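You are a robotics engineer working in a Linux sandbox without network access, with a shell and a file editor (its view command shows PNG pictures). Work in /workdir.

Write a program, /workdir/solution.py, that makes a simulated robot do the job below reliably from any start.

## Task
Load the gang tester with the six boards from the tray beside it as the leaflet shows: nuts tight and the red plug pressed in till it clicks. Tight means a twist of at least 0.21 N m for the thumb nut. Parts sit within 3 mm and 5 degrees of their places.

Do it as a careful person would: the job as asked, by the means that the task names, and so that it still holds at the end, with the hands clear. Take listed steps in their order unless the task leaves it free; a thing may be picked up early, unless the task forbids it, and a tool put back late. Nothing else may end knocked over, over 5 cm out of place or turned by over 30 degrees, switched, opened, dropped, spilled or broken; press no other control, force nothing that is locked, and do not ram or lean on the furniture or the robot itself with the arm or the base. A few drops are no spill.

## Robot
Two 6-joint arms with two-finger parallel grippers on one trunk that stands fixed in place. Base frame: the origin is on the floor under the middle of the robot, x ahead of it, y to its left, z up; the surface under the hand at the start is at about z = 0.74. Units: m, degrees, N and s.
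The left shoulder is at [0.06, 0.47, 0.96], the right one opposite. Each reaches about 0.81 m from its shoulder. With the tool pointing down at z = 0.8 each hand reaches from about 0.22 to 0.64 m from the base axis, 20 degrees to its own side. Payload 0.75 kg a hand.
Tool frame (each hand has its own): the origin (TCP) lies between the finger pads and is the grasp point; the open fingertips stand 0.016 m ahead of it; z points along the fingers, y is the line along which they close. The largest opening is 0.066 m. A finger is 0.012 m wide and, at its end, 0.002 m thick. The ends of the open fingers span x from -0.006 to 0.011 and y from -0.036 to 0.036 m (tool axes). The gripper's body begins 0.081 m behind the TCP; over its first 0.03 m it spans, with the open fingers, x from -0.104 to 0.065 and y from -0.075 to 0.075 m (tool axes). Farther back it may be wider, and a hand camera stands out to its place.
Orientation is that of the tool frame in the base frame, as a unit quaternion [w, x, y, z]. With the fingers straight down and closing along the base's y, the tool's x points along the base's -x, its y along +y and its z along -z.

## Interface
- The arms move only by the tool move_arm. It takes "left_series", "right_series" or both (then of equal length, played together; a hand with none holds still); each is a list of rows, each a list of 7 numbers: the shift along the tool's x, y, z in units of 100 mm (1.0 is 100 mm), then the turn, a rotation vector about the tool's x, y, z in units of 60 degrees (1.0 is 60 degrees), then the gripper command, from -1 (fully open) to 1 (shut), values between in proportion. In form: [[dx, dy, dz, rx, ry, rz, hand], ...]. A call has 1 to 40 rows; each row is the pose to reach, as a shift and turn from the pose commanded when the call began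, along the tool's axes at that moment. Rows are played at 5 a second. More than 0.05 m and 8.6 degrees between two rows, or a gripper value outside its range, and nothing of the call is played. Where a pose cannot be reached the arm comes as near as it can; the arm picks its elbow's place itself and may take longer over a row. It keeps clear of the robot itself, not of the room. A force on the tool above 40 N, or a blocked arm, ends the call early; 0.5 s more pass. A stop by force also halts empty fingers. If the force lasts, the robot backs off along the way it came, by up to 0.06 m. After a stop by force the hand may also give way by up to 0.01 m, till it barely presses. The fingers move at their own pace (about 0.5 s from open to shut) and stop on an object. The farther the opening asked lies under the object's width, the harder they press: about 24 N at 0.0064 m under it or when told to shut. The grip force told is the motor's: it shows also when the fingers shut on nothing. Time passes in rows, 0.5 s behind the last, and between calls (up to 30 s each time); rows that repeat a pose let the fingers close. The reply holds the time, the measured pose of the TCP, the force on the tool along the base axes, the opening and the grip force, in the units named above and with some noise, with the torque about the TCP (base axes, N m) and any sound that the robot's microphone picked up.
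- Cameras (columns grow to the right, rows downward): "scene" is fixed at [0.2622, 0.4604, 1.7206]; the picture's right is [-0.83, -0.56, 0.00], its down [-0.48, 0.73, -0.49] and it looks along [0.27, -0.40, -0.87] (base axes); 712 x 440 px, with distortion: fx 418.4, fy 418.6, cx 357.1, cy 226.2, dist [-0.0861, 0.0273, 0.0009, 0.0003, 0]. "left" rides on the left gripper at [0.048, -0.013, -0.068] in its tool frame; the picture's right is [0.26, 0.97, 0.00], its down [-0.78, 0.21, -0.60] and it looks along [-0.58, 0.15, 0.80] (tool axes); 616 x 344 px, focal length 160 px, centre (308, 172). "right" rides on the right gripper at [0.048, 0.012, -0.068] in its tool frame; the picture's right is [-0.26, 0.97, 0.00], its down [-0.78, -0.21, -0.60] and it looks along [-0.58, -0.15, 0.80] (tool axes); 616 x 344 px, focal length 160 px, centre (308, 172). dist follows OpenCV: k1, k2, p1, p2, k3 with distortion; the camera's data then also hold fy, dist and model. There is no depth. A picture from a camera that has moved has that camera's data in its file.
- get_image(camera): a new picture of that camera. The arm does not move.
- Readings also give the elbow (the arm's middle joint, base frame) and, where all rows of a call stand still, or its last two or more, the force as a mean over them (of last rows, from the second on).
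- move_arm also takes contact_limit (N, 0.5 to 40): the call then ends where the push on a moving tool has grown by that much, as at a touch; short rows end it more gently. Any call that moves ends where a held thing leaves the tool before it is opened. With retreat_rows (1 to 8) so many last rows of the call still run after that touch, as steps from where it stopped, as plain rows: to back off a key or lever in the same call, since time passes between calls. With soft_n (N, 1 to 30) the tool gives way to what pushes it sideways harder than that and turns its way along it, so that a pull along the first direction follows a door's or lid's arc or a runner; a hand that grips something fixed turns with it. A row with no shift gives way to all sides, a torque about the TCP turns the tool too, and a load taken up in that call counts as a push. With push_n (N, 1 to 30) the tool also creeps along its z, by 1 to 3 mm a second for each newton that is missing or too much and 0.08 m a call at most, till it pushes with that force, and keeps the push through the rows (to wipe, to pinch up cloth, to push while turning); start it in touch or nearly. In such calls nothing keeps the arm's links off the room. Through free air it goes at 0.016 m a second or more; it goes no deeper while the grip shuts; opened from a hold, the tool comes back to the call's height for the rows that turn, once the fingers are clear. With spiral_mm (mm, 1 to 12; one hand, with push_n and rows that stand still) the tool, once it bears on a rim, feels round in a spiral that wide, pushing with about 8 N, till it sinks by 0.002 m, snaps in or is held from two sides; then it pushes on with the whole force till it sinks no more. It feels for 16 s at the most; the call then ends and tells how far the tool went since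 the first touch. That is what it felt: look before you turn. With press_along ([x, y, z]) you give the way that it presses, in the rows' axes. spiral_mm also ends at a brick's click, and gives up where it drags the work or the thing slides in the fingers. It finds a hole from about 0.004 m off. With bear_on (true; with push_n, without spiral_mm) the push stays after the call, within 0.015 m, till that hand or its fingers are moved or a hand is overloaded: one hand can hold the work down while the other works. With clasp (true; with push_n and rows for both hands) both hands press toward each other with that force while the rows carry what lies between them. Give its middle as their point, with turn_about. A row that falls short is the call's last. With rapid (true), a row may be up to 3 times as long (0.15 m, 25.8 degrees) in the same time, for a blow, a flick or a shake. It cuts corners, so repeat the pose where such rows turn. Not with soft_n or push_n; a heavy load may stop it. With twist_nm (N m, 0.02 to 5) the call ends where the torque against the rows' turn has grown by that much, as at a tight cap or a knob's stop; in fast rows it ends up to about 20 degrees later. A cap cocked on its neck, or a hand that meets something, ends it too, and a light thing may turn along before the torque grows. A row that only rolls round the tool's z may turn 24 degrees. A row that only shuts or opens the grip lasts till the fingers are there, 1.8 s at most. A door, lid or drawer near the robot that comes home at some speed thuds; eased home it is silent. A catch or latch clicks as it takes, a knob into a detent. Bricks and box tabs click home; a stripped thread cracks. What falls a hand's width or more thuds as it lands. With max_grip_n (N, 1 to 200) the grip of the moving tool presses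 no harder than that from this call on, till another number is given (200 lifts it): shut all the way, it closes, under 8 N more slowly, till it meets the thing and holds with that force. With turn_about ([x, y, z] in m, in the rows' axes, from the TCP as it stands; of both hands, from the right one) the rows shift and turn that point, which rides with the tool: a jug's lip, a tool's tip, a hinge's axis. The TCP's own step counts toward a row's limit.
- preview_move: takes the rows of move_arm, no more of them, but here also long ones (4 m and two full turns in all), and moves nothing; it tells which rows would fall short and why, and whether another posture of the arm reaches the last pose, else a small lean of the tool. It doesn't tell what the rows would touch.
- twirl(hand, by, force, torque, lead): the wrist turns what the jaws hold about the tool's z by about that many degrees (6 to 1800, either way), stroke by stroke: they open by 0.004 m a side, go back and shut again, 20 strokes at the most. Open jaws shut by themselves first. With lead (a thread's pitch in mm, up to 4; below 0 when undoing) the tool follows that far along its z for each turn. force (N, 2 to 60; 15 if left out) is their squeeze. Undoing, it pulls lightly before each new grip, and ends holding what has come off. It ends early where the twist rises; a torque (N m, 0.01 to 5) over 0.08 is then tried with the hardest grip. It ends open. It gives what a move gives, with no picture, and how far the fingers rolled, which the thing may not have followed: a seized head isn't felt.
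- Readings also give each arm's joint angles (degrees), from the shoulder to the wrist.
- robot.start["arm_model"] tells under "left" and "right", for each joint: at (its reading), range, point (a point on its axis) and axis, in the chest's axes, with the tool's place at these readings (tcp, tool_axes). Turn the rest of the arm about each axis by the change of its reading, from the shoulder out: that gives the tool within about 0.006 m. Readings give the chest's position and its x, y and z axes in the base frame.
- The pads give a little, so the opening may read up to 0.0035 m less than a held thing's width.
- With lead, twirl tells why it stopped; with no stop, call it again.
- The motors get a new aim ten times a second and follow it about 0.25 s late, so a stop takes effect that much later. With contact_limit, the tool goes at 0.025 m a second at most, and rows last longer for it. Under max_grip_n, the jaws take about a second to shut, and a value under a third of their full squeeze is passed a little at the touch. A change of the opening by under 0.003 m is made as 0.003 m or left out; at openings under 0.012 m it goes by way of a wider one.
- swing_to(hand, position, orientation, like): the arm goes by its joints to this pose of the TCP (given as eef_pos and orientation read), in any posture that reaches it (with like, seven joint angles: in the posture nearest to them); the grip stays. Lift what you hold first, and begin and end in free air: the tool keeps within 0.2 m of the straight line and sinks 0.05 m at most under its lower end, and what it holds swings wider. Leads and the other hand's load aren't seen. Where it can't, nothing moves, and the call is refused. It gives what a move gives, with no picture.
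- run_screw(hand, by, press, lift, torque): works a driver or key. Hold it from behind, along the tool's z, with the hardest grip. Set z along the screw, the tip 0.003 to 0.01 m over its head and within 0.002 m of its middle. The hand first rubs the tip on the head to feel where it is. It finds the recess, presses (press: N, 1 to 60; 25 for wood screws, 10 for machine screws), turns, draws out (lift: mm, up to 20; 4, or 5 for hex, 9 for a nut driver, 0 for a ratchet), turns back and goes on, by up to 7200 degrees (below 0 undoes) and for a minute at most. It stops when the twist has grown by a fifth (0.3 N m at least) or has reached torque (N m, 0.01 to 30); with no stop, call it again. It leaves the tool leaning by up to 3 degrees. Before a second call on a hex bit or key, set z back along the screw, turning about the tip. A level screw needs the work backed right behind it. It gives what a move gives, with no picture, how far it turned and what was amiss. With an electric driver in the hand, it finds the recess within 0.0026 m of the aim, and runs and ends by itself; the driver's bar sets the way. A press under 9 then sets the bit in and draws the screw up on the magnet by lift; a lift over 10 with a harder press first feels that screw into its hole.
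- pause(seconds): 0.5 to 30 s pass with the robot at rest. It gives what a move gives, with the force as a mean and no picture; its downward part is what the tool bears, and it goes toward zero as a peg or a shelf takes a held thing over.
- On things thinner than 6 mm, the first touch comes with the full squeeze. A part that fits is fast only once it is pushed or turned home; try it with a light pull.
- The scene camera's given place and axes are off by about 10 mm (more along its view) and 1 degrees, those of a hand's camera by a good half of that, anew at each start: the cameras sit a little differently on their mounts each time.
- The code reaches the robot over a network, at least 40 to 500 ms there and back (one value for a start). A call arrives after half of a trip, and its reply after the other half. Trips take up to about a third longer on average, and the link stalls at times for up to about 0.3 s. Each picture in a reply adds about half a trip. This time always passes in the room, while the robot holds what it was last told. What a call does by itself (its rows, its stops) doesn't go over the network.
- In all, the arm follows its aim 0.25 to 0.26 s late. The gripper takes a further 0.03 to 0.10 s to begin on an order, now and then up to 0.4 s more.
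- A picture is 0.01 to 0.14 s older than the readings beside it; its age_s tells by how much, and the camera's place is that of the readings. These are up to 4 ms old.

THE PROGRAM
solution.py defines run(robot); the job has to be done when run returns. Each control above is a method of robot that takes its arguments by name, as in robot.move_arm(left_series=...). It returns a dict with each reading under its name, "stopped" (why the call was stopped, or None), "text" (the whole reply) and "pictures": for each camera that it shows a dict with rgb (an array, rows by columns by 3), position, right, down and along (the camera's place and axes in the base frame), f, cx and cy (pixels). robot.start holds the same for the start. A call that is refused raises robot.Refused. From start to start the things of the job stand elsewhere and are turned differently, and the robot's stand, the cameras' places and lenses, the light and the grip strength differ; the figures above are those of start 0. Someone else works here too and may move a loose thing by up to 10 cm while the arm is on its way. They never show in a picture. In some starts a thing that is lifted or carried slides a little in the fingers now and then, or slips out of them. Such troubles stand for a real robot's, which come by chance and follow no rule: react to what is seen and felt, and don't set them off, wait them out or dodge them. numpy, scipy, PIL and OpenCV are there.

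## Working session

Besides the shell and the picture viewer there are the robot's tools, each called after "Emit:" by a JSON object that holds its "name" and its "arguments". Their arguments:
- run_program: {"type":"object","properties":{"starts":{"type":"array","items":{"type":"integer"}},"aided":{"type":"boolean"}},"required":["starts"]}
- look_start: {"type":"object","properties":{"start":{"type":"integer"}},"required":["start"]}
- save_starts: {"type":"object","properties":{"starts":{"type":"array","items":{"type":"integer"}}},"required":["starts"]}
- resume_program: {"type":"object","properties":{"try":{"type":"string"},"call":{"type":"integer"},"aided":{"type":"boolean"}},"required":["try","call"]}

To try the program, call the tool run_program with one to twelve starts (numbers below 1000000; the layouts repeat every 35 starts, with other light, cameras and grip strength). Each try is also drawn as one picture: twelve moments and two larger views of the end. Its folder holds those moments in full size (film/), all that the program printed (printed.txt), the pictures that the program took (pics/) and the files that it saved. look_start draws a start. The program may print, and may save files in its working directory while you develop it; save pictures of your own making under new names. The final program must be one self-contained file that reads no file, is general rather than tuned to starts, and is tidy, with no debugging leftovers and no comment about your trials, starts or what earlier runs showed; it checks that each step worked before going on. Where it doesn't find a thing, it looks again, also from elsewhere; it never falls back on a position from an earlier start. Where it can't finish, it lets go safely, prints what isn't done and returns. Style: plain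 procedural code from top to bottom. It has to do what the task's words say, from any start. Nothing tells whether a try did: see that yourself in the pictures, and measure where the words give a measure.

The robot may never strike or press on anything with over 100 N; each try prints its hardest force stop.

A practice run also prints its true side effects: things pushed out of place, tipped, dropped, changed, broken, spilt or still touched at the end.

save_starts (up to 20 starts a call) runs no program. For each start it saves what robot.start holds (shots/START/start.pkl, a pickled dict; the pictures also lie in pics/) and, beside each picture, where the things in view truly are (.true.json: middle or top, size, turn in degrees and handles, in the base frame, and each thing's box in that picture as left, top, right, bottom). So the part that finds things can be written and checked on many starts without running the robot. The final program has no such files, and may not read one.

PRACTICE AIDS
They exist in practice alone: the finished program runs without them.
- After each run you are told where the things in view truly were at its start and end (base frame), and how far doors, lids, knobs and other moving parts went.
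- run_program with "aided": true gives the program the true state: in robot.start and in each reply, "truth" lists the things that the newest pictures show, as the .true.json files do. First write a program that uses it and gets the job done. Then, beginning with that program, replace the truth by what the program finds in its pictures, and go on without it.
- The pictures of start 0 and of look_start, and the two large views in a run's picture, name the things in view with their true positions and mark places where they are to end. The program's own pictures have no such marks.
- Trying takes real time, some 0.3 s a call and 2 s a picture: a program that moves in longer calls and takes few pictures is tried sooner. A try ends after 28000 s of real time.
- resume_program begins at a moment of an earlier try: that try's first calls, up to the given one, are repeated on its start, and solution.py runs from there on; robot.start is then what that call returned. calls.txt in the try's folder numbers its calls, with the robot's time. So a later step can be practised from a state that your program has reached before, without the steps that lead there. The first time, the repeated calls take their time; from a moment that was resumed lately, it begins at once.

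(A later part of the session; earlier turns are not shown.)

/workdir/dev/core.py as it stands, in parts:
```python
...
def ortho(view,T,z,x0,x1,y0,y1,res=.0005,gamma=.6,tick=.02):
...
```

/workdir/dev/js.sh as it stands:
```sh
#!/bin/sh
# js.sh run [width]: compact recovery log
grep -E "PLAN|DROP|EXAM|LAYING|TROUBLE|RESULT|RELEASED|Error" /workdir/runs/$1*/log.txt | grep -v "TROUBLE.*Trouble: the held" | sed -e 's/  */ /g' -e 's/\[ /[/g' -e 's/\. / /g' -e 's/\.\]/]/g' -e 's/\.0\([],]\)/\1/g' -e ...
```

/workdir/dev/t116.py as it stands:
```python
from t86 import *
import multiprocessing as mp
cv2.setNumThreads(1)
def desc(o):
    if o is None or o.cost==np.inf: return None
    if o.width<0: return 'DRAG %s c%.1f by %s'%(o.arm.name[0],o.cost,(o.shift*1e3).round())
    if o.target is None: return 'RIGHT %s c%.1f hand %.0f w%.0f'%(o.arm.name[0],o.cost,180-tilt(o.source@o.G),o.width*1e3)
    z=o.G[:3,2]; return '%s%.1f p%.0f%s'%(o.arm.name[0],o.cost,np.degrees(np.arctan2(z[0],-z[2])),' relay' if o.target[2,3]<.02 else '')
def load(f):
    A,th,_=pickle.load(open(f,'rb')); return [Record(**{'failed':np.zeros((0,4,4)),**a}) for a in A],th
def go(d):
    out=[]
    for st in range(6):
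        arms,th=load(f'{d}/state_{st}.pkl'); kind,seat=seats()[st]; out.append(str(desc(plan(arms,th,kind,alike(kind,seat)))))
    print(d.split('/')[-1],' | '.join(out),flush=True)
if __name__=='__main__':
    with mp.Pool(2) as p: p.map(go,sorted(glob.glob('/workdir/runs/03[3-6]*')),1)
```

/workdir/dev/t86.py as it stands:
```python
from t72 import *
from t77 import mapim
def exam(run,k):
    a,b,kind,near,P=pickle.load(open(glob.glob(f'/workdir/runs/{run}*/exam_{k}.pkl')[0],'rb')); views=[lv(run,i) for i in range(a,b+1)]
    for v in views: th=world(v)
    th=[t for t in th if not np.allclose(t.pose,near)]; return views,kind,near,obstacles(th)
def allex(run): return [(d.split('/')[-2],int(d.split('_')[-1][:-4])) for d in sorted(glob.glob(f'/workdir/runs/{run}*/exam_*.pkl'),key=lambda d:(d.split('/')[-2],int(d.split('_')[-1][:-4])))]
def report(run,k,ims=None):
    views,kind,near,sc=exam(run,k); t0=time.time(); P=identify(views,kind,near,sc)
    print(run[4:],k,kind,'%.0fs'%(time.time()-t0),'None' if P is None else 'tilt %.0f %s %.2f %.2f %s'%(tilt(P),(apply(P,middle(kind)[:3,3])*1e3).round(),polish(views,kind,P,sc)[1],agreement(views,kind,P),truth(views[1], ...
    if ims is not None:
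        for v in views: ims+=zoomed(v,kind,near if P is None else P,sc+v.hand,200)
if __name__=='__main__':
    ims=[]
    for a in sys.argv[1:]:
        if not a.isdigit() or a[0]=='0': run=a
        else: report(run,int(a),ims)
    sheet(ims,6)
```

Emit:
{"name": "run_program", "arguments": {"starts": [36,39,44,47,48,49,51,52], "aided": true}}

```text
start 36: the program ran to its end; ended at 2218 s after 1092 calls; force stops 0; side effects: none; picture: runs/037_start36/film.png
truly, at the start (base frame, m): untested board middle [0.559, 0.357, 0.777], turned -77.0 degrees; probe head middle [0.446, -0.277, 0.751], turned -56.0 degrees; untested board middle [0.576, 0.286, 0.777], turned -77.0 degrees; probe head middle [0.433, -0.36, 0.751], turned -90.0 degrees; untested board middle [0.592, 0.214, 0.777], turned -77.0 degrees; probe head middle [0.425, -0.465, 0.751], turned -69.0 degrees; untested board middle [0.458, 0.335, 0.777], turned -77.0 degrees; probe head middle [0.569, -0.276, 0.751], turned -82.0 degrees; untested board middle [0.474, 0.263, 0.777], turned -77.0 degrees; probe head middle [0.555, -0.353, 0.751], turned -111.0 degrees; untested board middle [0.491, 0.191, 0.777], turned -77.0 degrees; probe head middle [0.517, -0.426, 0.751], turned -76.0 degrees; clamp bar middle [0.696, -0.271, 0.746], turned -95.0 degrees; clamp bar middle [0.664, -0.318, 0.746], turned -90.0 degrees; clamp bar middle [0.718, -0.365, 0.746], turned -90.0 degrees; thumb nut middle [0.631, -0.368, 0.747], turned -107.0 degrees
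truly, at the end (base frame, m): untested board middle [0.491, 0.053, 0.797], turned 90.0 degrees; probe head middle [0.526, 0.052, 0.809], turned 90.0 degrees; untested board middle [0.492, -0.03, 0.797], turned 90.0 degrees; probe head middle [0.591, 0.052, 0.809], turned -90.0 degrees; untested board middle [0.491, -0.112, 0.797], turned 90.0 degrees; probe head middle [0.591, -0.112, 0.809], turned -90.0 degrees; untested board middle [0.624, -0.113, 0.797], turned -90.0 degrees; probe head middle [0.59, -0.03, 0.809], turned -90.0 degrees; untested board middle [0.624, -0.03, 0.797], turned -89.0 degrees; probe head middle [0.526, -0.112, 0.809], turned 90.0 degrees; untested board middle [0.624, 0.052, 0.797], turned -90.0 degrees; probe head middle [0.525, -0.031, 0.809], turned 92.0 degrees; clamp bar middle [0.559, 0.051, 0.822], turned -90.0 degrees; clamp bar middle [0.558, -0.031, 0.822], turned -89.0 degrees; clamp bar middle [0.559, -0.111, 0.822], turned -90.0 degrees; thumb nut middle [0.558, 0.052, 0.843], turned -8.0 degrees
the held thing left the tool
the held thing left the tool
the held thing left the tool
the held thing left the tool
the held thing left the tool
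the held thing left the tool
done: boards, heads and bars seated, nuts tight, plug clicked in

start 39: the program ran to its end; ended at 1686 s after 931 calls; force stops 0; side effects: none; picture: runs/037_start39/film.png
truly, at the start (base frame, m): untested board middle [0.621, 0.397, 0.777], turned -90.0 degrees; probe head middle [0.368, -0.26, 0.751], turned -53.0 degrees; untested board middle [0.621, 0.323, 0.777], turned -90.0 degrees; probe head middle [0.448, -0.248, 0.751], turned -88.0 degrees; untested board middle [0.621, 0.25, 0.777], turned -90.0 degrees; probe head middle [0.363, -0.333, 0.751], turned -90.0 degrees; untested board middle [0.517, 0.397, 0.777], turned -90.0 degrees; probe head middle [0.521, -0.26, 0.751], turned -91.0 degrees; untested board middle [0.517, 0.324, 0.777], turned -90.0 degrees; probe head middle [0.467, -0.379, 0.751], turned -108.0 degrees; untested board middle [0.517, 0.25, 0.777], turned -90.0 degrees; probe head middle [0.546, -0.409, 0.751], turned -112.0 degrees; clamp bar middle [0.646, -0.278, 0.746], turned -89.0 degrees; clamp bar middle [0.662, -0.32, 0.746], turned -89.0 degrees; clamp bar middle [0.689, -0.375, 0.746], turned -75.0 degrees; thumb nut middle [0.634, -0.455, 0.747], turned -91.0 degrees
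truly, at the end (base frame, m): untested board middle [0.623, -0.113, 0.797], turned -90.0 degrees; probe head middle [0.526, 0.052, 0.809], turned 90.0 degrees; untested board middle [0.492, -0.03, 0.797], turned 90.0 degrees; probe head middle [0.591, -0.112, 0.809], turned -90.0 degrees; untested board middle [0.491, -0.113, 0.797], turned 90.0 degrees; probe head middle [0.525, -0.112, 0.809], turned 90.0 degrees; untested board middle [0.492, 0.052, 0.797], turned 90.0 degrees; probe head middle [0.591, 0.052, 0.809], turned -90.0 degrees; untested board middle [0.624, -0.03, 0.797], turned -90.0 degrees; probe head middle [0.525, -0.03, 0.809], turned 90.0 degrees; untested board middle [0.625, 0.051, 0.797], turned -90.0 degrees; probe head middle [0.591, -0.03, 0.809], turned -90.0 degrees; clamp bar middle [0.559, -0.111, 0.822], turned 90.0 degrees; clamp bar middle [0.558, -0.03, 0.822], turned -90.0 degrees; clamp bar middle [0.559, 0.051, 0.822], turned 90.0 degrees; thumb nut middle [0.558, 0.052, 0.843], turned -63.0 degrees
a board is not where it was
the held thing left the tool
the held thing left the tool
the held thing left the tool
the held thing left the tool
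the held thing left the tool
done: boards, heads and bars seated, nuts tight, plug clicked in

start 44: the program ran to its end; ended at 1801 s after 992 calls; force stops 0; side effects: none; picture: runs/037_start44/film.png
truly, at the start (base frame, m): untested board middle [0.555, 0.354, 0.777], turned -115.0 degrees; probe head middle [0.388, -0.248, 0.751], turned -102.0 degrees; untested board middle [0.524, 0.287, 0.777], turned -115.0 degrees; probe head middle [0.438, -0.326, 0.751], turned -126.0 degrees; untested board middle [0.493, 0.22, 0.777], turned -115.0 degrees; probe head middle [0.384, -0.411, 0.751], turned -75.0 degrees; untested board middle [0.46, 0.397, 0.777], turned -115.0 degrees; probe head middle [0.549, -0.244, 0.751], turned -94.0 degrees; untested board middle [0.429, 0.33, 0.777], turned -115.0 degrees; probe head middle [0.573, -0.335, 0.751], turned -84.0 degrees; untested board middle [0.399, 0.263, 0.777], turned -115.0 degrees; probe head middle [0.508, -0.406, 0.751], turned -118.0 degrees; clamp bar middle [0.646, -0.262, 0.746], turned -77.0 degrees; clamp bar middle [0.696, -0.329, 0.746], turned -94.0 degrees; clamp bar middle [0.67, -0.386, 0.746], turned -84.0 degrees; thumb nut middle [0.616, -0.437, 0.747], turned -79.0 degrees
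truly, at the end (base frame, m): untested board middle [0.491, -0.113, 0.797], turned 90.0 degrees; probe head middle [0.591, 0.052, 0.809], turned -90.0 degrees; untested board middle [0.624, 0.052, 0.797], turned -90.0 degrees; probe head middle [0.591, -0.112, 0.809], turned -90.0 degrees; untested board middle [0.491, 0.053, 0.797], turned 90.0 degrees; probe head middle [0.525, -0.03, 0.809], turned 90.0 degrees; untested board middle [0.492, -0.031, 0.797], turned 90.0 degrees; probe head middle [0.526, -0.112, 0.809], turned 90.0 degrees; untested board middle [0.625, -0.03, 0.797], turned -90.0 degrees; probe head middle [0.526, 0.052, 0.809], turned 90.0 degrees; untested board middle [0.625, -0.112, 0.797], turned -90.0 degrees; probe head middle [0.591, -0.03, 0.809], turned -90.0 degrees; clamp bar middle [0.559, 0.051, 0.822], turned 90.0 degrees; clamp bar middle [0.559, -0.029, 0.822], turned -90.0 degrees; clamp bar middle [0.559, -0.111, 0.822], turned -90.0 degrees; thumb nut middle [0.558, -0.03, 0.843], turned -135.0 degrees
the held thing left the tool
the held thing left the tool
a board is not where it was
the held thing left the tool
a head is not where it was
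the held thing left the tool
the held thing left the tool
the held thing left the tool
the held thing left the tool
the held thing left the tool
done: boards, heads and bars seated, nuts tight, plug clicked in

start 47: the program ran to its end; ended at 1541 s after 844 calls; force stops 0; side effects: none; picture: runs/037_start47/film.png
truly, at the start (base frame, m): untested board middle [0.534, 0.389, 0.777], turned -67.0 degrees; probe head middle [0.407, -0.265, 0.751], turned -69.0 degrees; untested board middle [0.564, 0.322, 0.777], turned -67.0 degrees; probe head middle [0.472, -0.354, 0.751], turned -97.0 degrees; untested board middle [0.593, 0.254, 0.777], turned -67.0 degrees; probe head middle [0.421, -0.443, 0.751], turned -86.0 degrees; untested board middle [0.439, 0.348, 0.777], turned -67.0 degrees; probe head middle [0.499, -0.256, 0.751], turned -111.0 degrees; untested board middle [0.468, 0.28, 0.777], turned -67.0 degrees; probe head middle [0.58, -0.353, 0.751], turned -75.0 degrees; untested board middle [0.498, 0.213, 0.777], turned -67.0 degrees; probe head middle [0.55, -0.442, 0.751], turned -93.0 degrees; clamp bar middle [0.646, -0.268, 0.746], turned -94.0 degrees; clamp bar middle [0.695, -0.322, 0.746], turned -79.0 degrees; clamp bar middle [0.681, -0.378, 0.746], turned -98.0 degrees; thumb nut middle [0.618, -0.445, 0.747], turned -77.0 degrees
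truly, at the end (base frame, m): untested board middle [0.623, 0.053, 0.797], turned -90.0 degrees; probe head middle [0.591, 0.052, 0.809], turned -90.0 degrees; untested board middle [0.492, -0.029, 0.797], turned 90.0 degrees; probe head middle [0.591, -0.112, 0.809], turned -90.0 degrees; untested board middle [0.624, -0.112, 0.797], turned -90.0 degrees; probe head middle [0.525, -0.03, 0.809], turned 90.0 degrees; untested board middle [0.491, 0.053, 0.797], turned 90.0 degrees; probe head middle [0.525, -0.112, 0.809], turned 90.0 degrees; untested board middle [0.624, -0.03, 0.797], turned -90.0 degrees; probe head middle [0.591, -0.03, 0.809], turned -90.0 degrees; untested board middle [0.491, -0.113, 0.797], turned 90.0 degrees; probe head middle [0.526, 0.052, 0.809], turned 90.0 degrees; clamp bar middle [0.559, -0.111, 0.822], turned -90.0 degrees; clamp bar middle [0.559, 0.051, 0.822], turned -90.0 degrees; clamp bar middle [0.558, -0.03, 0.822], turned -90.0 degrees; thumb nut middle [0.558, 0.052, 0.843], turned -46.0 degrees
the held thing left the tool
the held thing left the tool
the held thing left the tool
done: boards, heads and bars seated, nuts tight, plug clicked in

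start 48: the program ran to its end; ended at 1699 s after 942 calls; force stops 0; side effects: none; picture: runs/037_start48/film.png
truly, at the start (base frame, m): untested board middle [0.559, 0.39, 0.777], turned -91.0 degrees; probe head middle [0.393, -0.248, 0.751], turned -74.0 degrees; untested board middle [0.558, 0.316, 0.777], turned -91.0 degrees; probe head middle [0.347, -0.332, 0.751], turned -102.0 degrees; untested board middle [0.558, 0.242, 0.777], turned -91.0 degrees; probe head middle [0.425, -0.412, 0.751], turned -54.0 degrees; untested board middle [0.455, 0.391, 0.777], turned -91.0 degrees; probe head middle [0.522, -0.27, 0.751], turned -97.0 degrees; untested board middle [0.454, 0.317, 0.777], turned -91.0 degrees; probe head middle [0.593, -0.267, 0.751], turned -83.0 degrees; untested board middle [0.454, 0.243, 0.777], turned -91.0 degrees; probe head middle [0.527, -0.336, 0.751], turned -96.0 degrees; clamp bar middle [0.687, -0.27, 0.746], turned -101.0 degrees; clamp bar middle [0.648, -0.333, 0.746], turned -92.0 degrees; clamp bar middle [0.69, -0.382, 0.746], turned -91.0 degrees; thumb nut middle [0.585, -0.438, 0.747], turned -74.0 degrees
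truly, at the end (base frame, m): untested board middle [0.491, 0.053, 0.797], turned 90.0 degrees; probe head middle [0.526, -0.112, 0.809], turned 90.0 degrees; untested board middle [0.491, -0.031, 0.797], turned 90.0 degrees; probe head middle [0.525, -0.03, 0.809], turned 90.0 degrees; untested board middle [0.624, 0.051, 0.797], turned -90.0 degrees; probe head middle [0.591, -0.112, 0.809], turned -90.0 degrees; untested board middle [0.491, -0.112, 0.797], turned 90.0 degrees; probe head middle [0.591, 0.052, 0.809], turned -90.0 degrees; untested board middle [0.624, -0.03, 0.797], turned -90.0 degrees; probe head middle [0.591, -0.03, 0.809], turned -90.0 degrees; untested board middle [0.624, -0.112, 0.797], turned -90.0 degrees; probe head middle [0.525, 0.052, 0.809], turned 90.0 degrees; clamp bar middle [0.559, -0.111, 0.822], turned -90.0 degrees; clamp bar middle [0.559, 0.051, 0.822], turned -90.0 degrees; clamp bar middle [0.558, -0.029, 0.822], turned -90.0 degrees; thumb nut middle [0.558, -0.112, 0.843], turned 173.0 degrees
the held thing left the tool
a bar is not where it was
the held thing left the tool
the held thing left the tool
the held thing left the tool
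done: boards, heads and bars seated, nuts tight, plug clicked in

start 49: the program ran to its end; ended at 3307 s after 1453 calls; force stops 0; side effects: none; picture: runs/037_start49/film.png
truly, at the start (base frame, m): untested board middle [0.49, 0.377, 0.777], turned -92.0 degrees; probe head middle [0.338, -0.172, 0.751], turned -82.0 degrees; untested board middle [0.487, 0.304, 0.777], turned -92.0 degrees; probe head middle [0.347, -0.258, 0.751], turned -121.0 degrees; untested board middle [0.484, 0.23, 0.777], turned -92.0 degrees; probe head middle [0.414, -0.337, 0.751], turned -97.0 degrees; untested board middle [0.386, 0.382, 0.777], turned -92.0 degrees; probe head middle [0.533, -0.263, 0.751], turned -115.0 degrees; untested board middle [0.383, 0.308, 0.777], turned -92.0 degrees; probe head middle [0.505, -0.347, 0.751], turned -89.0 degrees; untested board middle [0.38, 0.234, 0.777], turned -92.0 degrees; probe head middle [0.423, -0.423, 0.751], turned -80.0 degrees; clamp bar middle [0.639, -0.258, 0.746], turned -83.0 degrees; clamp bar middle [0.643, -0.316, 0.746], turned -104.0 degrees; clamp bar middle [0.681, -0.379, 0.746], turned -84.0 degrees; thumb nut middle [0.525, -0.435, 0.747], turned -95.0 degrees
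truly, at the end (base frame, m): untested board middle [0.491, -0.113, 0.797], turned 90.0 degrees; probe head middle [0.591, 0.052, 0.809], turned -90.0 degrees; untested board middle [0.492, -0.03, 0.797], turned 90.0 degrees; probe head middle [0.525, -0.031, 0.809], turned 91.0 degrees; untested board middle [0.623, -0.113, 0.797], turned -90.0 degrees; probe head middle [0.591, -0.03, 0.809], turned -90.0 degrees; untested board middle [0.491, 0.053, 0.797], turned 90.0 degrees; probe head middle [0.525, 0.052, 0.809], turned 90.0 degrees; untested board middle [0.625, -0.029, 0.797], turned -90.0 degrees; probe head middle [0.59, -0.112, 0.809], turned -90.0 degrees; untested board middle [0.623, 0.052, 0.797], turned -90.0 degrees; probe head middle [0.526, -0.112, 0.809], turned 90.0 degrees; clamp bar middle [0.557, -0.031, 0.822], turned -89.0 degrees; clamp bar middle [0.558, 0.052, 0.822], turned -89.0 degrees; clamp bar middle [0.559, -0.111, 0.822], turned -90.0 degrees; thumb nut middle [0.558, -0.112, 0.843], turned 144.0 degrees
stopped in row 5 (right hand): the held thing left the tool; the commanded pose is now the measured one
stopped in row 16 (left hand): the held thing left the tool; the commanded pose is now the measured one
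stopped in row 27 (left hand): the held thing left the tool; the commanded pose is now the measured one
stopped in row 23 (right hand): the held thing left the tool; the commanded pose is now the measured one
no room to take a board
the held thing left the tool
the held thing left the tool
no room to take a head
the held thing left the tool
the held thing left the tool
the held thing left the tool
the held thing left the tool
done: boards, heads and bars seated, nuts tight, plug clicked in

start 51: the program ran to its end; ended at 3292 s after 1416 calls; force stops 0; side effects: none; picture: runs/037_start51/film.png
truly, at the start (base frame, m): untested board middle [0.617, 0.392, 0.777], turned -95.0 degrees; probe head middle [0.456, -0.278, 0.751], turned -55.0 degrees; untested board middle [0.61, 0.319, 0.777], turned -95.0 degrees; probe head middle [0.366, -0.28, 0.751], turned -84.0 degrees; untested board middle [0.604, 0.245, 0.777], turned -95.0 degrees; probe head middle [0.431, -0.409, 0.751], turned -88.0 degrees; untested board middle [0.514, 0.402, 0.777], turned -95.0 degrees; probe head middle [0.535, -0.253, 0.751], turned -96.0 degrees; untested board middle [0.507, 0.328, 0.777], turned -95.0 degrees; probe head middle [0.535, -0.339, 0.751], turned -85.0 degrees; untested board middle [0.5, 0.255, 0.777], turned -95.0 degrees; probe head middle [0.543, -0.407, 0.751], turned -87.0 degrees; clamp bar middle [0.644, -0.271, 0.746], turned -85.0 degrees; clamp bar middle [0.653, -0.32, 0.746], turned -90.0 degrees; clamp bar middle [0.714, -0.37, 0.746], turned -87.0 degrees; thumb nut middle [0.617, -0.382, 0.747], turned -86.0 degrees
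truly, at the end (base frame, m): untested board middle [0.623, 0.053, 0.797], turned -90.0 degrees; probe head middle [0.591, 0.052, 0.809], turned -90.0 degrees; untested board middle [0.492, -0.03, 0.797], turned 90.0 degrees; probe head middle [0.591, -0.112, 0.809], turned -90.0 degrees; untested board middle [0.492, -0.111, 0.797], turned 90.0 degrees; probe head middle [0.525, 0.052, 0.809], turned 91.0 degrees; untested board middle [0.624, -0.112, 0.797], turned -90.0 degrees; probe head middle [0.525, -0.112, 0.809], turned 90.0 degrees; untested board middle [0.624, -0.03, 0.797], turned -91.0 degrees; probe head middle [0.525, -0.03, 0.809], turned 90.0 degrees; untested board middle [0.492, 0.052, 0.797], turned 90.0 degrees; probe head middle [0.591, -0.03, 0.809], turned -90.0 degrees; clamp bar middle [0.559, -0.111, 0.822], turned -90.0 degrees; clamp bar middle [0.559, -0.03, 0.822], turned -90.0 degrees; clamp bar middle [0.559, 0.051, 0.822], turned 90.0 degrees; thumb nut middle [0.558, -0.03, 0.843], turned 31.0 degrees
the held thing left the tool
a board has slid too far in the fingers
the held thing left the tool
a board is not where it was
stopped in row 12 (right hand): the held thing left the tool; the commanded pose is now the measured one
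the fingers do not get down beside a board
the held thing left the tool
the held thing left the tool
the held thing left the tool
the held thing left the tool
the held thing left the tool
no nut could be seated
not done: the nut at x = 0.000, y = -0.082 of the tester
not done: the plug at x = -0.060, y = -0.149 of the tester

start 52: the program ran to its end; ended at 2515 s after 1297 calls; force stops 1, the hardest at 40 N; side effects: none; picture: runs/037_start52/film.png
truly, at the start (base frame, m): untested board middle [0.617, 0.375, 0.777], turned -94.0 degrees; probe head middle [0.331, -0.153, 0.751], turned -121.0 degrees; untested board middle [0.612, 0.302, 0.777], turned -94.0 degrees; probe head middle [0.342, -0.338, 0.751], turned -121.0 degrees; untested board middle [0.607, 0.228, 0.777], turned -94.0 degrees; probe head middle [0.418, -0.334, 0.751], turned -89.0 degrees; untested board middle [0.513, 0.382, 0.777], turned -94.0 degrees; probe head middle [0.55, -0.262, 0.751], turned -105.0 degrees; untested board middle [0.508, 0.309, 0.777], turned -94.0 degrees; probe head middle [0.553, -0.329, 0.751], turned -93.0 degrees; untested board middle [0.504, 0.235, 0.777], turned -94.0 degrees; probe head middle [0.448, -0.408, 0.751], turned -97.0 degrees; clamp bar middle [0.649, -0.265, 0.746], turned -81.0 degrees; clamp bar middle [0.679, -0.322, 0.746], turned -95.0 degrees; clamp bar middle [0.762, -0.377, 0.746], turned -88.0 degrees; thumb nut middle [0.615, -0.442, 0.747], turned -105.0 degrees
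truly, at the end (base frame, m): untested board middle [0.624, -0.113, 0.797], turned -90.0 degrees; probe head middle [0.526, -0.112, 0.809], turned 90.0 degrees; untested board middle [0.492, -0.031, 0.797], turned 90.0 degrees; probe head middle [0.525, -0.031, 0.809], turned 92.0 degrees; untested board middle [0.492, -0.112, 0.797], turned 90.0 degrees; probe head middle [0.591, 0.052, 0.809], turned -90.0 degrees; untested board middle [0.492, 0.052, 0.797], turned 90.0 degrees; probe head middle [0.525, 0.052, 0.809], turned 90.0 degrees; untested board middle [0.624, -0.031, 0.797], turned -90.0 degrees; probe head middle [0.591, -0.112, 0.809], turned -90.0 degrees; untested board middle [0.625, 0.052, 0.797], turned -90.0 degrees; probe head middle [0.591, -0.03, 0.808], turned -90.0 degrees; clamp bar middle [0.557, -0.031, 0.822], turned 92.0 degrees; clamp bar middle [0.559, 0.051, 0.822], turned -90.0 degrees; clamp bar middle [0.557, -0.112, 0.822], turned -90.0 degrees; thumb nut middle [0.558, -0.112, 0.843], turned -69.0 degrees
stopped in row 7 (right hand): the held thing left the tool; the commanded pose is now the measured one
a head is not where it was
the held thing left the tool
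the held thing left the tool
the held thing left the tool
the held thing left the tool
stopped in row 5 (right hand): the force on the tool passed its limit at 40 N (the readings are from after the stop); the commanded pose is now the measured one
no room to take a nut
the held thing left the tool
done: boards, heads and bars seated, nuts tight, plug clicked in
```

```bash
cd /workdir; sh dev/js.sh 037_start51 110 | tail -22; echo; sh dev/js.sh 037_start52 120 | grep -B8 -A14 "force on"
```

```text
2573 EXAM v333 nut [6 -58 55] apart [43 24 67] None TRUE far
2624 RESULT check_seats True []
2624 PLAN nut r c3.1 p-45 from [-19 -463 -2 74] to [0 82 96 -120]
2668 RELEASED nut 0.90/129 [-0.2 -0.1 0.6 0 -0 -0.6] up 0.6 TRUE far
2668 RESULT installed nut
2753 EXAM v356 nut [7 -58 53] apart [29 24 42] None TRUE far
2787 EXAM v359 nut [6 23 55] apart [41 31 42] None TRUE far
2827 RESULT check_seats True []
2827 PLAN nut None
2847 EXAM v369 nut [7 23 55] apart [27 33 41] None TRUE far
2952 EXAM v380 nut [5 56 53] apart [29 46 27] None TRUE far
2974 RESULT check_seats True []
2974 PLAN nut None
3062 EXAM v396 nut [3 -58 53] apart [38 35 49] None TRUE far
3089 RESULT check_seats True []
3089 PLAN nut None
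3119 EXAM v405 nut [4 -66 54] apart [83 26 71] None TRUE far
3144 EXAM v408 nut [-15 -53 54] apart [48 32 78] None TRUE far
3217 EXAM v416 nut [29 45 55] apart [32 52 28] None TRUE far
3246 EXAM v419 nut [4 65 55] apart [37 30 32] None TRUE far
3286 RESULT check_seats True []
3286 PLAN nut None

1480 RESULT installed bar
1485 RESULT check_seats True []
1485 PLAN nut r c2.4 p-30 from [176 -430 -1 167] to [0 0 96 -160]
1508 DROP 1 nut at [28 -34 133] tilt 0
1538 EXAM v241 nut [126 -286 -0] apart [60 69 56] array[125. -283. 6] tilt 178 0.93 0.60 TRUE far
1551 RESULT check_seats True []
1551 PLAN nut RIGHT r c21.9 from [125 -283 14] tilt 178 hand 46 camup 0.7 w28
1575 LAYING [-210 30 10] tilt 56 hand 61
1590 ! stopped in row 5 right hand: the force on the tool passed its limit at 40 N the readings are from after the stop;
1592 LAYING [-210 30 12] tilt 68 hand 58
1627 EXAM v254 nut [-213 58 -2] apart [62 69 78] array[-212. 43. 14] tilt 86 0.84 0.40 TRUE far
1638 RESULT check_seats True []
1638 PLAN nut RIGHT l c6.6 from [-212 36 14] tilt 86 hand 47 camup 0.7 w28
1654 ! no room to take a nut
1679 EXAM v261 nut [-213 36 13] apart [57 62 97] array[-214. 44. 14] tilt 90 0.84 0.39 TRUE far
1691 RESULT check_seats True []
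1691 PLAN nut RIGHT l c7.6 from [-214 36 14] tilt 90 hand 47 camup 0.7 w28
1712 LAYING [-210 30 0] tilt 0 hand 45
1727 RELEASED nut 0.94/176 [-1.9 -0.3 -0.3 -0.3 2 -1.8] up 0.2 TRUE far
1751 EXAM v273 nut [-212 30 -0] apart [54 63 95] array[-212. 29. 8] tilt 1 0.94 0.35 TRUE far
1767 RESULT check_seats True []
1767 PLAN nut r c2.0 p-30 from [-212 29 0 -101] to [0 0 96 -160]
1814 RELEASED nut 0.91/130 [0.6 -0 0.8 0.5 -0.4 -0.7] up 1.0 TRUE far
```

```bash
cd /workdir; sh dev/js.sh 037_start49 110 | grep -v "RELEASED\|RESULT installed\|check_seats True" | head -120
```

```text
63 PLAN board l c2.4 p-3 from [-174 339 36 -2] to [-210 110 4 90]
133 PLAN board r c5.4 p45 flip from [-208 110 2 90] to [66 0 56 0]
171 ! stopped in row 5 right hand: the held thing left the tool; the commanded pose is now the measured one
176 PLAN board r c3.5 p9 flip from [-212 103 3 89] to [-210 -50 4 -60]
216 PLAN board r c6.6 p45 flip from [-209 -50 4 -60] to [66 0 56 0]
253 PLAN board l c4.1 p-39 from [-74 336 35 -2] to [-66 0 56 180]
291 ! stopped in row 16 left hand: the held thing left the tool; the commanded pose is now the measured one
327 EXAM v29 board [103 177 6] apart [45 60 53] array[102. 172. 6] tilt 176 0.77 0.71 TRUE [100.5 169.8 5 ] y-
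343 PLAN board DRAG l c11.1 from [102 172 8] by [0 100 0]
375 RESULT drag
402 EXAM v37 board [102 271 7] apart [55 60 103] array[103. 257. 6] tilt 174 0.78 0.67 TRUE [101.5 255.8 5 ] y
418 PLAN board RIGHT l c24.3 from [103 257 7] tilt 174 hand 31 camup 0.5 w56
436 LAYING [-210 -50 41] tilt 76 hand 68
447 ! stopped in row 27 left hand: the held thing left the tool; the commanded pose is now the measured one
479 PLAN board r c2.5 p-12 from [-208 9 4 84] to [-66 0 56 180]
522 PLAN board l c3.4 p-3 from [-177 264 37 -2] to [-210 110 4 60]
569 PLAN board l c4.0 p45 flip from [-211 109 4 60] to [66 82 56 0]
609 PLAN board l c2.8 p-9 from [-172 411 38 -2] to [-66 82 56 180]
652 PLAN board l c3.4 p3 flip from [-75 260 37 -3] to [-210 30 4 90]
689 PLAN board r c3.2 p27 flip from [-209 29 3 90] to [66 -82 56 0]
747 PLAN board l c3.4 p-3 from [-68 406 37 -2] to [-210 30 4 0]
797 PLAN board r c2.4 p-6 from [-211 30 3 0] to [-66 -82 56 180]
838 ! stopped in row 23 right hand: the held thing left the tool; the commanded pose is now the measured one
876 EXAM v101 board [-211 -123 8] apart [57 67 116] array[-207. -113. 15] tilt 164 0.56 0.78 TRUE [-207.5 -112
894 PLAN board RIGHT r c18.6 from [-207 -112 17] tilt 164 hand 46 camup 0.7 w56
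908 ! no room to take a board
947 EXAM v108 board [-207 -112 18] apart [68 75 130] array[-206. -113. 17] tilt 160 0.75 0.78 TRUE [-207.5 -11
960 PLAN board RIGHT r c22.0 from [-206 -113 19] tilt 160 hand 41 camup 0.6 w56
986 LAYING [-250 30 35] tilt 56 hand 65
1024 PLAN board r c3.0 p-9 from [-246 24 1 125] to [-66 -82 56 180]
1096 EXAM v132 head [-221 -143 1] apart [68 65 121] array[-217. -143. 13] tilt 1 0.89 0.87 TRUE [-217.5 -144.2
1119 PLAN head r c2.6 p39 flip from [-145 -306 1 -7] to [33 0 58 0]
1145 DROP 1 head at [7 -134 169] tilt 3
1182 EXAM v141 head [-109 -228 0] apart [67 71 82] array[-108. -227. 13] tilt 179 0.78 0.88 TRUE [-108.5 -227.
1198 PLAN head RIGHT r c22.5 from [-108 -227 24] tilt 179 hand 42 camup 0.7 w44
1221 LAYING [-250 30 22] tilt 68 hand 70
1267 EXAM v152 head [-283 120 -9] apart [40 72 36] array[-263. 51. 26] tilt 90 0.86 0.84 TRUE [-262.5 49.8 25 
1280 PLAN head RIGHT r c11.4 from [-257 41 26] tilt 90 hand 18 camup 0.3 w44
1297 LAYING [-210 110 1] tilt 12 hand 60
1343 EXAM v163 head [-204 149 -7] apart [52 56 75] array[-210. 118. 13] tilt 0 0.84 0.88 TRUE [-209.5 117.8 11
1358 PLAN head r c2.6 p39 flip from [-210 118 1 89] to [33 0 58 0]
1417 PLAN head r c2.3 p-24 from [-211 -228 1 -32] to [-33 0 58 180]
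1467 PLAN head r c2.9 p9 from [-217 -143 1 4] to [-210 110 0 60]
1509 PLAN head l c2.6 p36 flip from [-211 112 1 60] to [33 82 58 0]
1563 PLAN head r c1.7 p-6 from [-25 -235 1 -25] to [-210 30 0 60]
1612 PLAN head l c2.0 p-21 from [-207 30 1 60] to [-33 82 58 180]
1649 DROP 1 head at [-153 30 134] tilt 23
1674 EXAM v210 head [-267 61 2] apart [49 67 51] array[-266. 61. 12] tilt 180 0.87 0.91 TRUE [-266.5 60.8 11 ]
1690 PLAN head RIGHT r c21.7 from [-266 61 24] tilt 180 hand 48 camup 0.7 w44
1716 LAYING [-250 30 21] tilt 64 hand 68
1773 EXAM v223 head [-252 29 1] apart [53 62 93] array[-251. 30. 11] tilt 176 0.79 0.82 TRUE [-251.5 28.8 11 ]
1790 PLAN head RIGHT r c22.7 from [-250 30 23] tilt 176 hand 46 camup 0.7 w44
1813 LAYING [-250 30 23] tilt 72 hand 66
1871 EXAM v236 head [-244 16 2] apart [55 62 94] array[-243. 16. 13] tilt 179 0.78 0.83 TRUE [-242.5 15.8 11 ]
1888 PLAN head RIGHT r c22.6 from [-243 16 24] tilt 179 hand 45 camup 0.7 w44
1902 ! no room to take a head
1934 EXAM v243 head [-241 18 26] apart [64 70 123] array[-243. 15. 12] tilt 180 0.87 0.83 TRUE [-242.5 15.8 11
1953 PLAN head RIGHT r c24.0 from [-243 15 24] tilt 180 hand 45 camup 0.7 w44
1978 LAYING [-250 30 23] tilt 72 hand 63
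2022 EXAM v254 head [-267 92 -8] apart [39 58 85] array[-254. 43. 27] tilt 72 0.82 0.74 TRUE [-253.5 42.8 27 ]
2041 PLAN head RIGHT r c7.8 from [-249 33 23] tilt 72 hand 21 camup 0.4 w44
2059 LAYING [-210 30 -0] tilt 0 hand 51
2102 EXAM v266 head [-207 32 1] apart [55 60 94] array[-208. 31. 13] tilt 0 0.87 0.86 TRUE [-207.5 30.8 11 ] y
2122 PLAN head l c2.0 p-21 from [-208 32 1 89] to [-33 82 58 180]
2181 PLAN head r c2.1 p18 flip from [-53 -317 -0 1] to [33 -82 58 0]
2223 PLAN head r c2.0 p-6 from [-135 -392 -0 10] to [-33 -82 58 180]
2277 PLAN bar r c3.0 p33 flip from [87 -286 -1 -14] to [0 0 76 0]
2302 DROP 1 bar at [69 -159 134] tilt 0
2313 PLAN bar r c3.1 p33 flip from [81 -228 -0 7] to [0 0 76 0]
2352 PLAN bar r c3.6 p-6 flip from [123 -351 1 -174] to [-210 110 0 -120]
2382 DROP 1 bar at [93 -229 139] tilt 3
2397 PLAN bar r c3.6 p-6 flip from [85 -277 0 162] to [-210 110 0 -120]
2440 PLAN bar l c2.9 p-30 from [-210 111 -1 -120] to [0 82 76 180]
2487 PLAN bar r c4.2 p-12 flip from [120 -342 -0 -172] to [0 -82 76 180]
2547 PLAN nut r c1.8 p27 flip from [147 -419 0 24] to [0 0 96 20]
2586 DROP 1 nut at [107 -187 128] tilt 50
2615 EXAM v344 nut [148 -238 1] apart [54 61 55] array[148. -239. 7] tilt 179 0.96 0.67 TRUE far
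2629 PLAN nut RIGHT r c21.6 from [148 -239 15] tilt 179 hand 47 camup 0.7 w28
2656 LAYING [-210 110 10] tilt 60 hand 61
2715 EXAM v357 nut [-212 103 1] apart [55 60 95] array[-212. 104. 9] tilt 1 0.99 0.51 TRUE far
2729 PLAN nut r c1.6 p-27 from [16 -495 1 59] to [0 0 96 -160]
3076 RESULT tighten right True 87.6
3076 PLAN nut l c1.5 p-24 from [-212 103 1 18] to [0 82 96 120]
3122 PLAN nut r c1.4 p-12 from [-35 -405 0 0] to [0 -82 96 -120]
3183 PLAN plug r c1.0 p-3 from [-143 -485 -2 7] to [-60 -149 46 0]
3208 DROP 1 plug at [-88 -408 87] tilt 0
3239 EXAM v397 plug [-146 -485 -0] apart [66 70 102] array[-143. -482. 20] tilt 1 0.92 0.93
3239 PLAN plug r c1.5 p6 flip from [-143 -483 3 4] to [-60 -149 46 0]
3296 RESULT press True snap F [1 0.1 14.4]
```

```bash
cd /workdir; sh dev/js.sh 037_start51 120 | grep -v "RELEASED\|RESULT installed\|check_seats True" | sed -n 1,75p; grep -n -B12 -A3 "force on the tool passed" runs/037_start52/log.txt | head -24 | cut -c1-190
```

```text
63 PLAN board l c2.5 p-3 from [-51 359 38 -5] to [-210 30 4 90]
132 PLAN board r c9.5 p51 from [-210 30 3 90] to [66 0 56 0]
190 PLAN board l c3.3 p6 flip from [52 349 36 -5] to [-210 30 4 120]
242 PLAN board r c2.7 p-15 from [-211 29 3 120] to [-66 0 56 180]
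286 PLAN board l c3.3 p3 flip from [-56 284 35 -6] to [-210 30 4 -90]
323 DROP 1 board at [-96 184 108] tilt 5
354 EXAM v33 board [-80 216 8] apart [49 43 52] None TRUE [-79.5 213.8 42 ] y-5 t72
403 EXAM v38 board [-51 217 8] apart [44 58 49] None TRUE far
445 EXAM v42 board [-78 221 62] apart [60 62 118] None TRUE [-79.5 213.8 42 ] y-5 t72
508 EXAM v48 board [-78 213 37] apart [33 47 26] None TRUE [-79.5 213.8 42 ] y-5 t72
563 PLAN board l c3.4 p0 from [58 418 36 -7] to [-210 30 4 -90]
650 EXAM v65 board [-82 220 9] apart [52 67 28] array[-81. 214. 43] tilt 73 0.83 0.32 TRUE [-79.5 213.8 42 ] y-5 t72
668 PLAN board l c4.5 p45 flip from [-210 30 3 -90] to [66 82 56 0]
710 ! a board has slid too far in the fingers
713 LAYING [-210 30 6] tilt 4 hand 45
751 PLAN board r c3.3 p6 flip from [-209 30 3 -90] to [-210 -50 4 -90]
791 PLAN board l c4.4 p45 flip from [-210 -51 4 -90] to [66 82 56 0]
847 PLAN board RIGHT l c5.7 from [-81 216 42] tilt 73 hand 37 camup 0.6 w56
865 LAYING [-210 30 9] tilt 8 hand 28
896 PLAN board l c2.5 p-9 from [-210 28 3 60] to [-66 82 56 180]
929 DROP 1 board at [-181 38 127] tilt 9
947 PLAN board l c2.4 p-9 from [-197 37 4 36] to [-66 82 56 180]
958 ! a board is not where it was
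964 PLAN board l c2.4 p-9 from [-196 125 4 36] to [-66 82 56 180]
1002 PLAN board l c3.3 p-3 from [-45 432 38 -5] to [-210 30 4 90]
1040 PLAN board r c3.2 p30 flip from [-211 31 3 90] to [66 -82 56 0]
1101 PLAN board l c3.5 p3 flip from [45 275 36 -5] to [-210 30 4 0]
1147 PLAN board r c2.3 p-6 from [-210 29 3 0] to [-66 -82 56 180]
1181 ! stopped in row 12 right hand: the held thing left the tool; the commanded pose is now the measured one
1210 EXAM v139 board [-261 -12 8] apart [46 59 51] array[-273. -35. 7] tilt 172 0.66 0.69 TRUE [-273.5 -32.2 5 ] y176 t1
1220 PLAN board RIGHT l c20.8 from [-273 -36 9] tilt 172 hand 47 camup 0.7 w56
1244 ! the fingers do not get down beside a board
1271 EXAM v147 board [-275 -34 8] apart [35 62 68] array[-272. -34. 8] tilt 174 0.59 0.71 TRUE [-272.5 -33.2 5 ] y177 t1
1284 PLAN board RIGHT l c22.3 from [-272 -34 10] tilt 174 hand 48 camup 0.7 w56
1309 LAYING [-210 30 38] tilt 64 hand 65
1350 PLAN board r c2.4 p-6 from [-210 46 3 93] to [-66 -82 56 180]
1401 PLAN head r c2.1 p-6 from [-15 -377 -0 3] to [-210 30 0 90]
1443 PLAN head r c3.6 p45 flip from [-210 30 -3 90] to [33 0 58 0]
1494 PLAN head r c2.6 p-27 from [-25 -309 -0 5] to [-33 0 58 180]
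1551 PLAN head r c2.8 p9 from [-103 -248 1 35] to [-210 110 0 60]
1584 DROP 1 head at [-134 15 84] tilt 1
1625 EXAM v199 head [-97 -88 54] apart [59 69 101] array[-98. -87. 74] tilt 1 0.82 0.83 TRUE [-98.5 -88.2 74 ] y-45 t0
1647 PLAN head r c2.9 p9 from [-98 -88 62 45] to [-210 110 0 60]
1687 PLAN head l c2.6 p36 flip from [-210 112 1 59] to [33 82 58 0]
1730 PLAN head r c1.7 p-6 from [-127 -381 1 2] to [-210 30 0 60]
1775 PLAN head l c2.2 p-21 from [-210 30 1 60] to [-33 82 58 180]
1831 PLAN head r c4.1 p18 from [-193 -252 -1 5] to [33 -82 58 0]
1884 PLAN head r c2.9 p-9 from [-22 -223 -0 -6] to [-33 -82 58 180]
1935 PLAN bar r c2.9 p36 flip from [87 -242 -0 5] to [0 0 76 0]
1959 DROP 1 bar at [82 -210 130] tilt 1
1970 PLAN bar r c3.1 p36 flip from [95 -291 -1 0] to [0 0 76 0]
2011 PLAN bar r c2.6 p-12 from [83 -244 0 -179] to [-210 30 0 -90]
2041 DROP 1 bar at [40 -172 134] tilt 12
2054 PLAN bar r c3.5 p-39 from [156 -341 0 -176] to [-210 30 0 -90]
2101 PLAN bar l c2.7 p-30 from [-208 31 0 90] to [0 82 76 180]
2166 PLAN bar DRAG r c0.0 from [16 -206 1] by [-0 -40 0]
2205 RESULT drag
2228 EXAM v286 bar [16 -245 0] apart [63 69 77] array[13. -230. 6] tilt 1 0.98 0.83 TRUE [13.5 -231.2 6 ] y-99 t0
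2240 PLAN bar r c2.4 p-15 from [13 -229 -0 171] to [0 -82 76 180]
2265 DROP 1 bar at [-1 -81 131] tilt 0
2292 EXAM v295 bar [28 -148 48] apart [58 67 79] array[13. -145. 51] tilt 2 0.97 0.88 TRUE [12.5 -145.2 52 ] y-102 t0
2304 PLAN bar r c2.6 p-15 from [13 -145 46 168] to [0 -82 76 180]
2349 PLAN nut r c2.1 p27 flip from [117 -428 -1 -27] to [0 0 96 60]
2391 PLAN nut r c2.7 p45 flip from [58 -353 -0 -16] to [0 82 96 60]
2428 DROP 1 nut at [55 -32 143] tilt 56
2463 EXAM v322 nut [6 -23 53] apart [48 35 48] None TRUE far
2510 EXAM v327 nut [-18 53 53] apart [33 48 50] None TRUE far
2573 EXAM v333 nut [6 -58 55] apart [43 24 67] None TRUE far
2624 PLAN nut r c3.1 p-45 from [-19 -463 -2 74] to [0 82 96 -120]
2753 EXAM v356 nut [7 -58 53] apart [29 24 42] None TRUE far
2787 EXAM v359 nut [6 23 55] apart [41 31 42] None TRUE far
2827 PLAN nut None
2847 EXAM v369 nut [7 23 55] apart [27 33 41] None TRUE far
2952 EXAM v380 nut [5 56 53] apart [29 46 27] None TRUE far
2974 PLAN nut None
717-1566.7   follow v244 True [ 0.8 -1.5 -1.  -0.1 -0.1 -3. ] 0.60
718-1569.2   slide r by [ -2.3  -0.3 -28.8] err [ 0.3  0.9  1.3  0.2  0.1 -0.1] F [-7.1 -0.8  4.3]
719-1569.2   look 245 call 826 True [-0.1 -0.3 -0.5]
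720-1569.2   follow v245 True [-0.2 -0.5  0.3 -0.1 -0.1 -2.5] 0.63
721-1571.5   slide r by [ -0.4  -1.1 -15.4] err [ 0.3  0.8  0.8 -0.1  0.1  0.2] F [-7.2  0.   4.1]
722-1573.8   fingers 0 ->28.1 moved [0.1 0.1 0.2] F [ 3.3 -0.8  0.2]
723-1575.4   load v246 + 0.84/98 slip [-3.4  1.1 14.6] off [ 127.5 -283.2  -54.2  151.2   89.2  -25. ] up -50.2 Fz -6 TRUE far
724-1575.4 LAYING [-210.   30.   10.] tilt 56 hand 61 cpu 0.4
725-1585.4   travel r [-210.   24.   61.] err [ 0.5  1.6 -0.  -0.2  0.   0.2] q [  43.   42.  104.  112.   45. -146.] cpu 0.4
726-1585.4   load v247 - 0.91/53 slip [ 6.  -4.7 -8.5] off [-0.3 -5.6 38.8 -8.8  0.   0.2] up 39.9 Fz 4 TRUE far
727-1587.6   slide r by [  0.3   3.6 -22.4] err [ 0.   0.5 -0.6 -0.3  0.3 -0. ] F [-3.3 -4.1  4.6]
728-1587.6   load v248 - 0.87/38 slip [0. 0. 0.] off [-0.   0.4 15.9 -0.3  0.3 -0. ] up 16.0 Fz 5 TRUE far
729:1590.1 TEXT move_arm | right joints allow a turn about the tool's z of: [330.0, -20.0] stops so far: 1, the hardest at 40 N stopped in row 5 (right hand): the force on the tool passed it
730:1590.9 TROUBLE <run_path>.Trouble: stopped in row 5 (right hand): the force on the tool passed its limit at 40 N (the readings are from after the stop); the commanded pose is now the mea
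731-1592.4 LAYING [-210.   30.   12.] tilt 68 hand 58 cpu 0.5
732-1595.5   travel r [-210.   31.   61.] err [-0.7 -0.7 -0.5  0.1 -0.   0.2] q [  44.   41.  102.  108.   41. -141.] cpu 0.1
733-1595.5   load v249 - 0.66/79 slip [ 0.  -0.8  1.8] off [-0.4 -1.4 35.8  1.9 -0.   0.2] up 36.0 Fz 3 TRUE far
```

View /workdir/runs/037_start51/film.png

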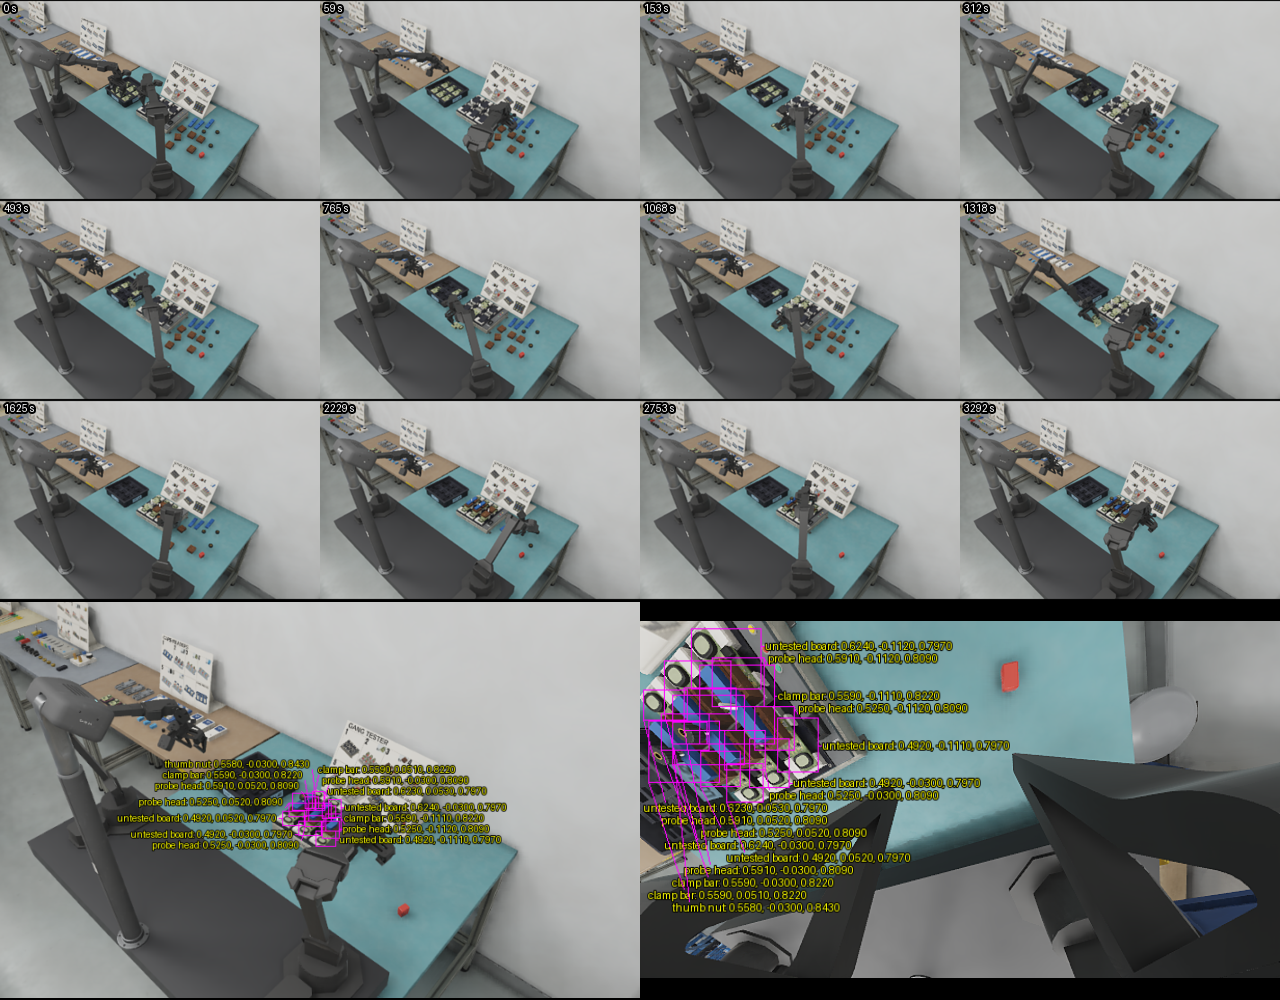

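```bash
cd /workdir/dev; cat > t119.py <<'E'
from t116 import *
ims=[]
for k in map(int,sys.argv[2:]):
    v=lv(sys.argv[1],k); print(k,(v.pose[:3,3]*1e3).round())
    ims.append(ortho(v,np.eye(4),.06,-.13,.15,-.15,.15,res=.0007,gamma=.5))
cv2.imwrite('/workdir/v/n.png',np.vstack([np.hstack(ims[i:i+3]) for i in range(0,len(ims),3)]))
E
python t119.py 037_start51 320 321 322 325 331 333
```

```text
320 [-35. -48. 204.]
321 [ -41. -108.  137.]
322 [-129.  -34.  121.]
325 [-48.  17. 204.]
331 [-79.  -6. 192.]
333 [ 22. -65. 185.]
```

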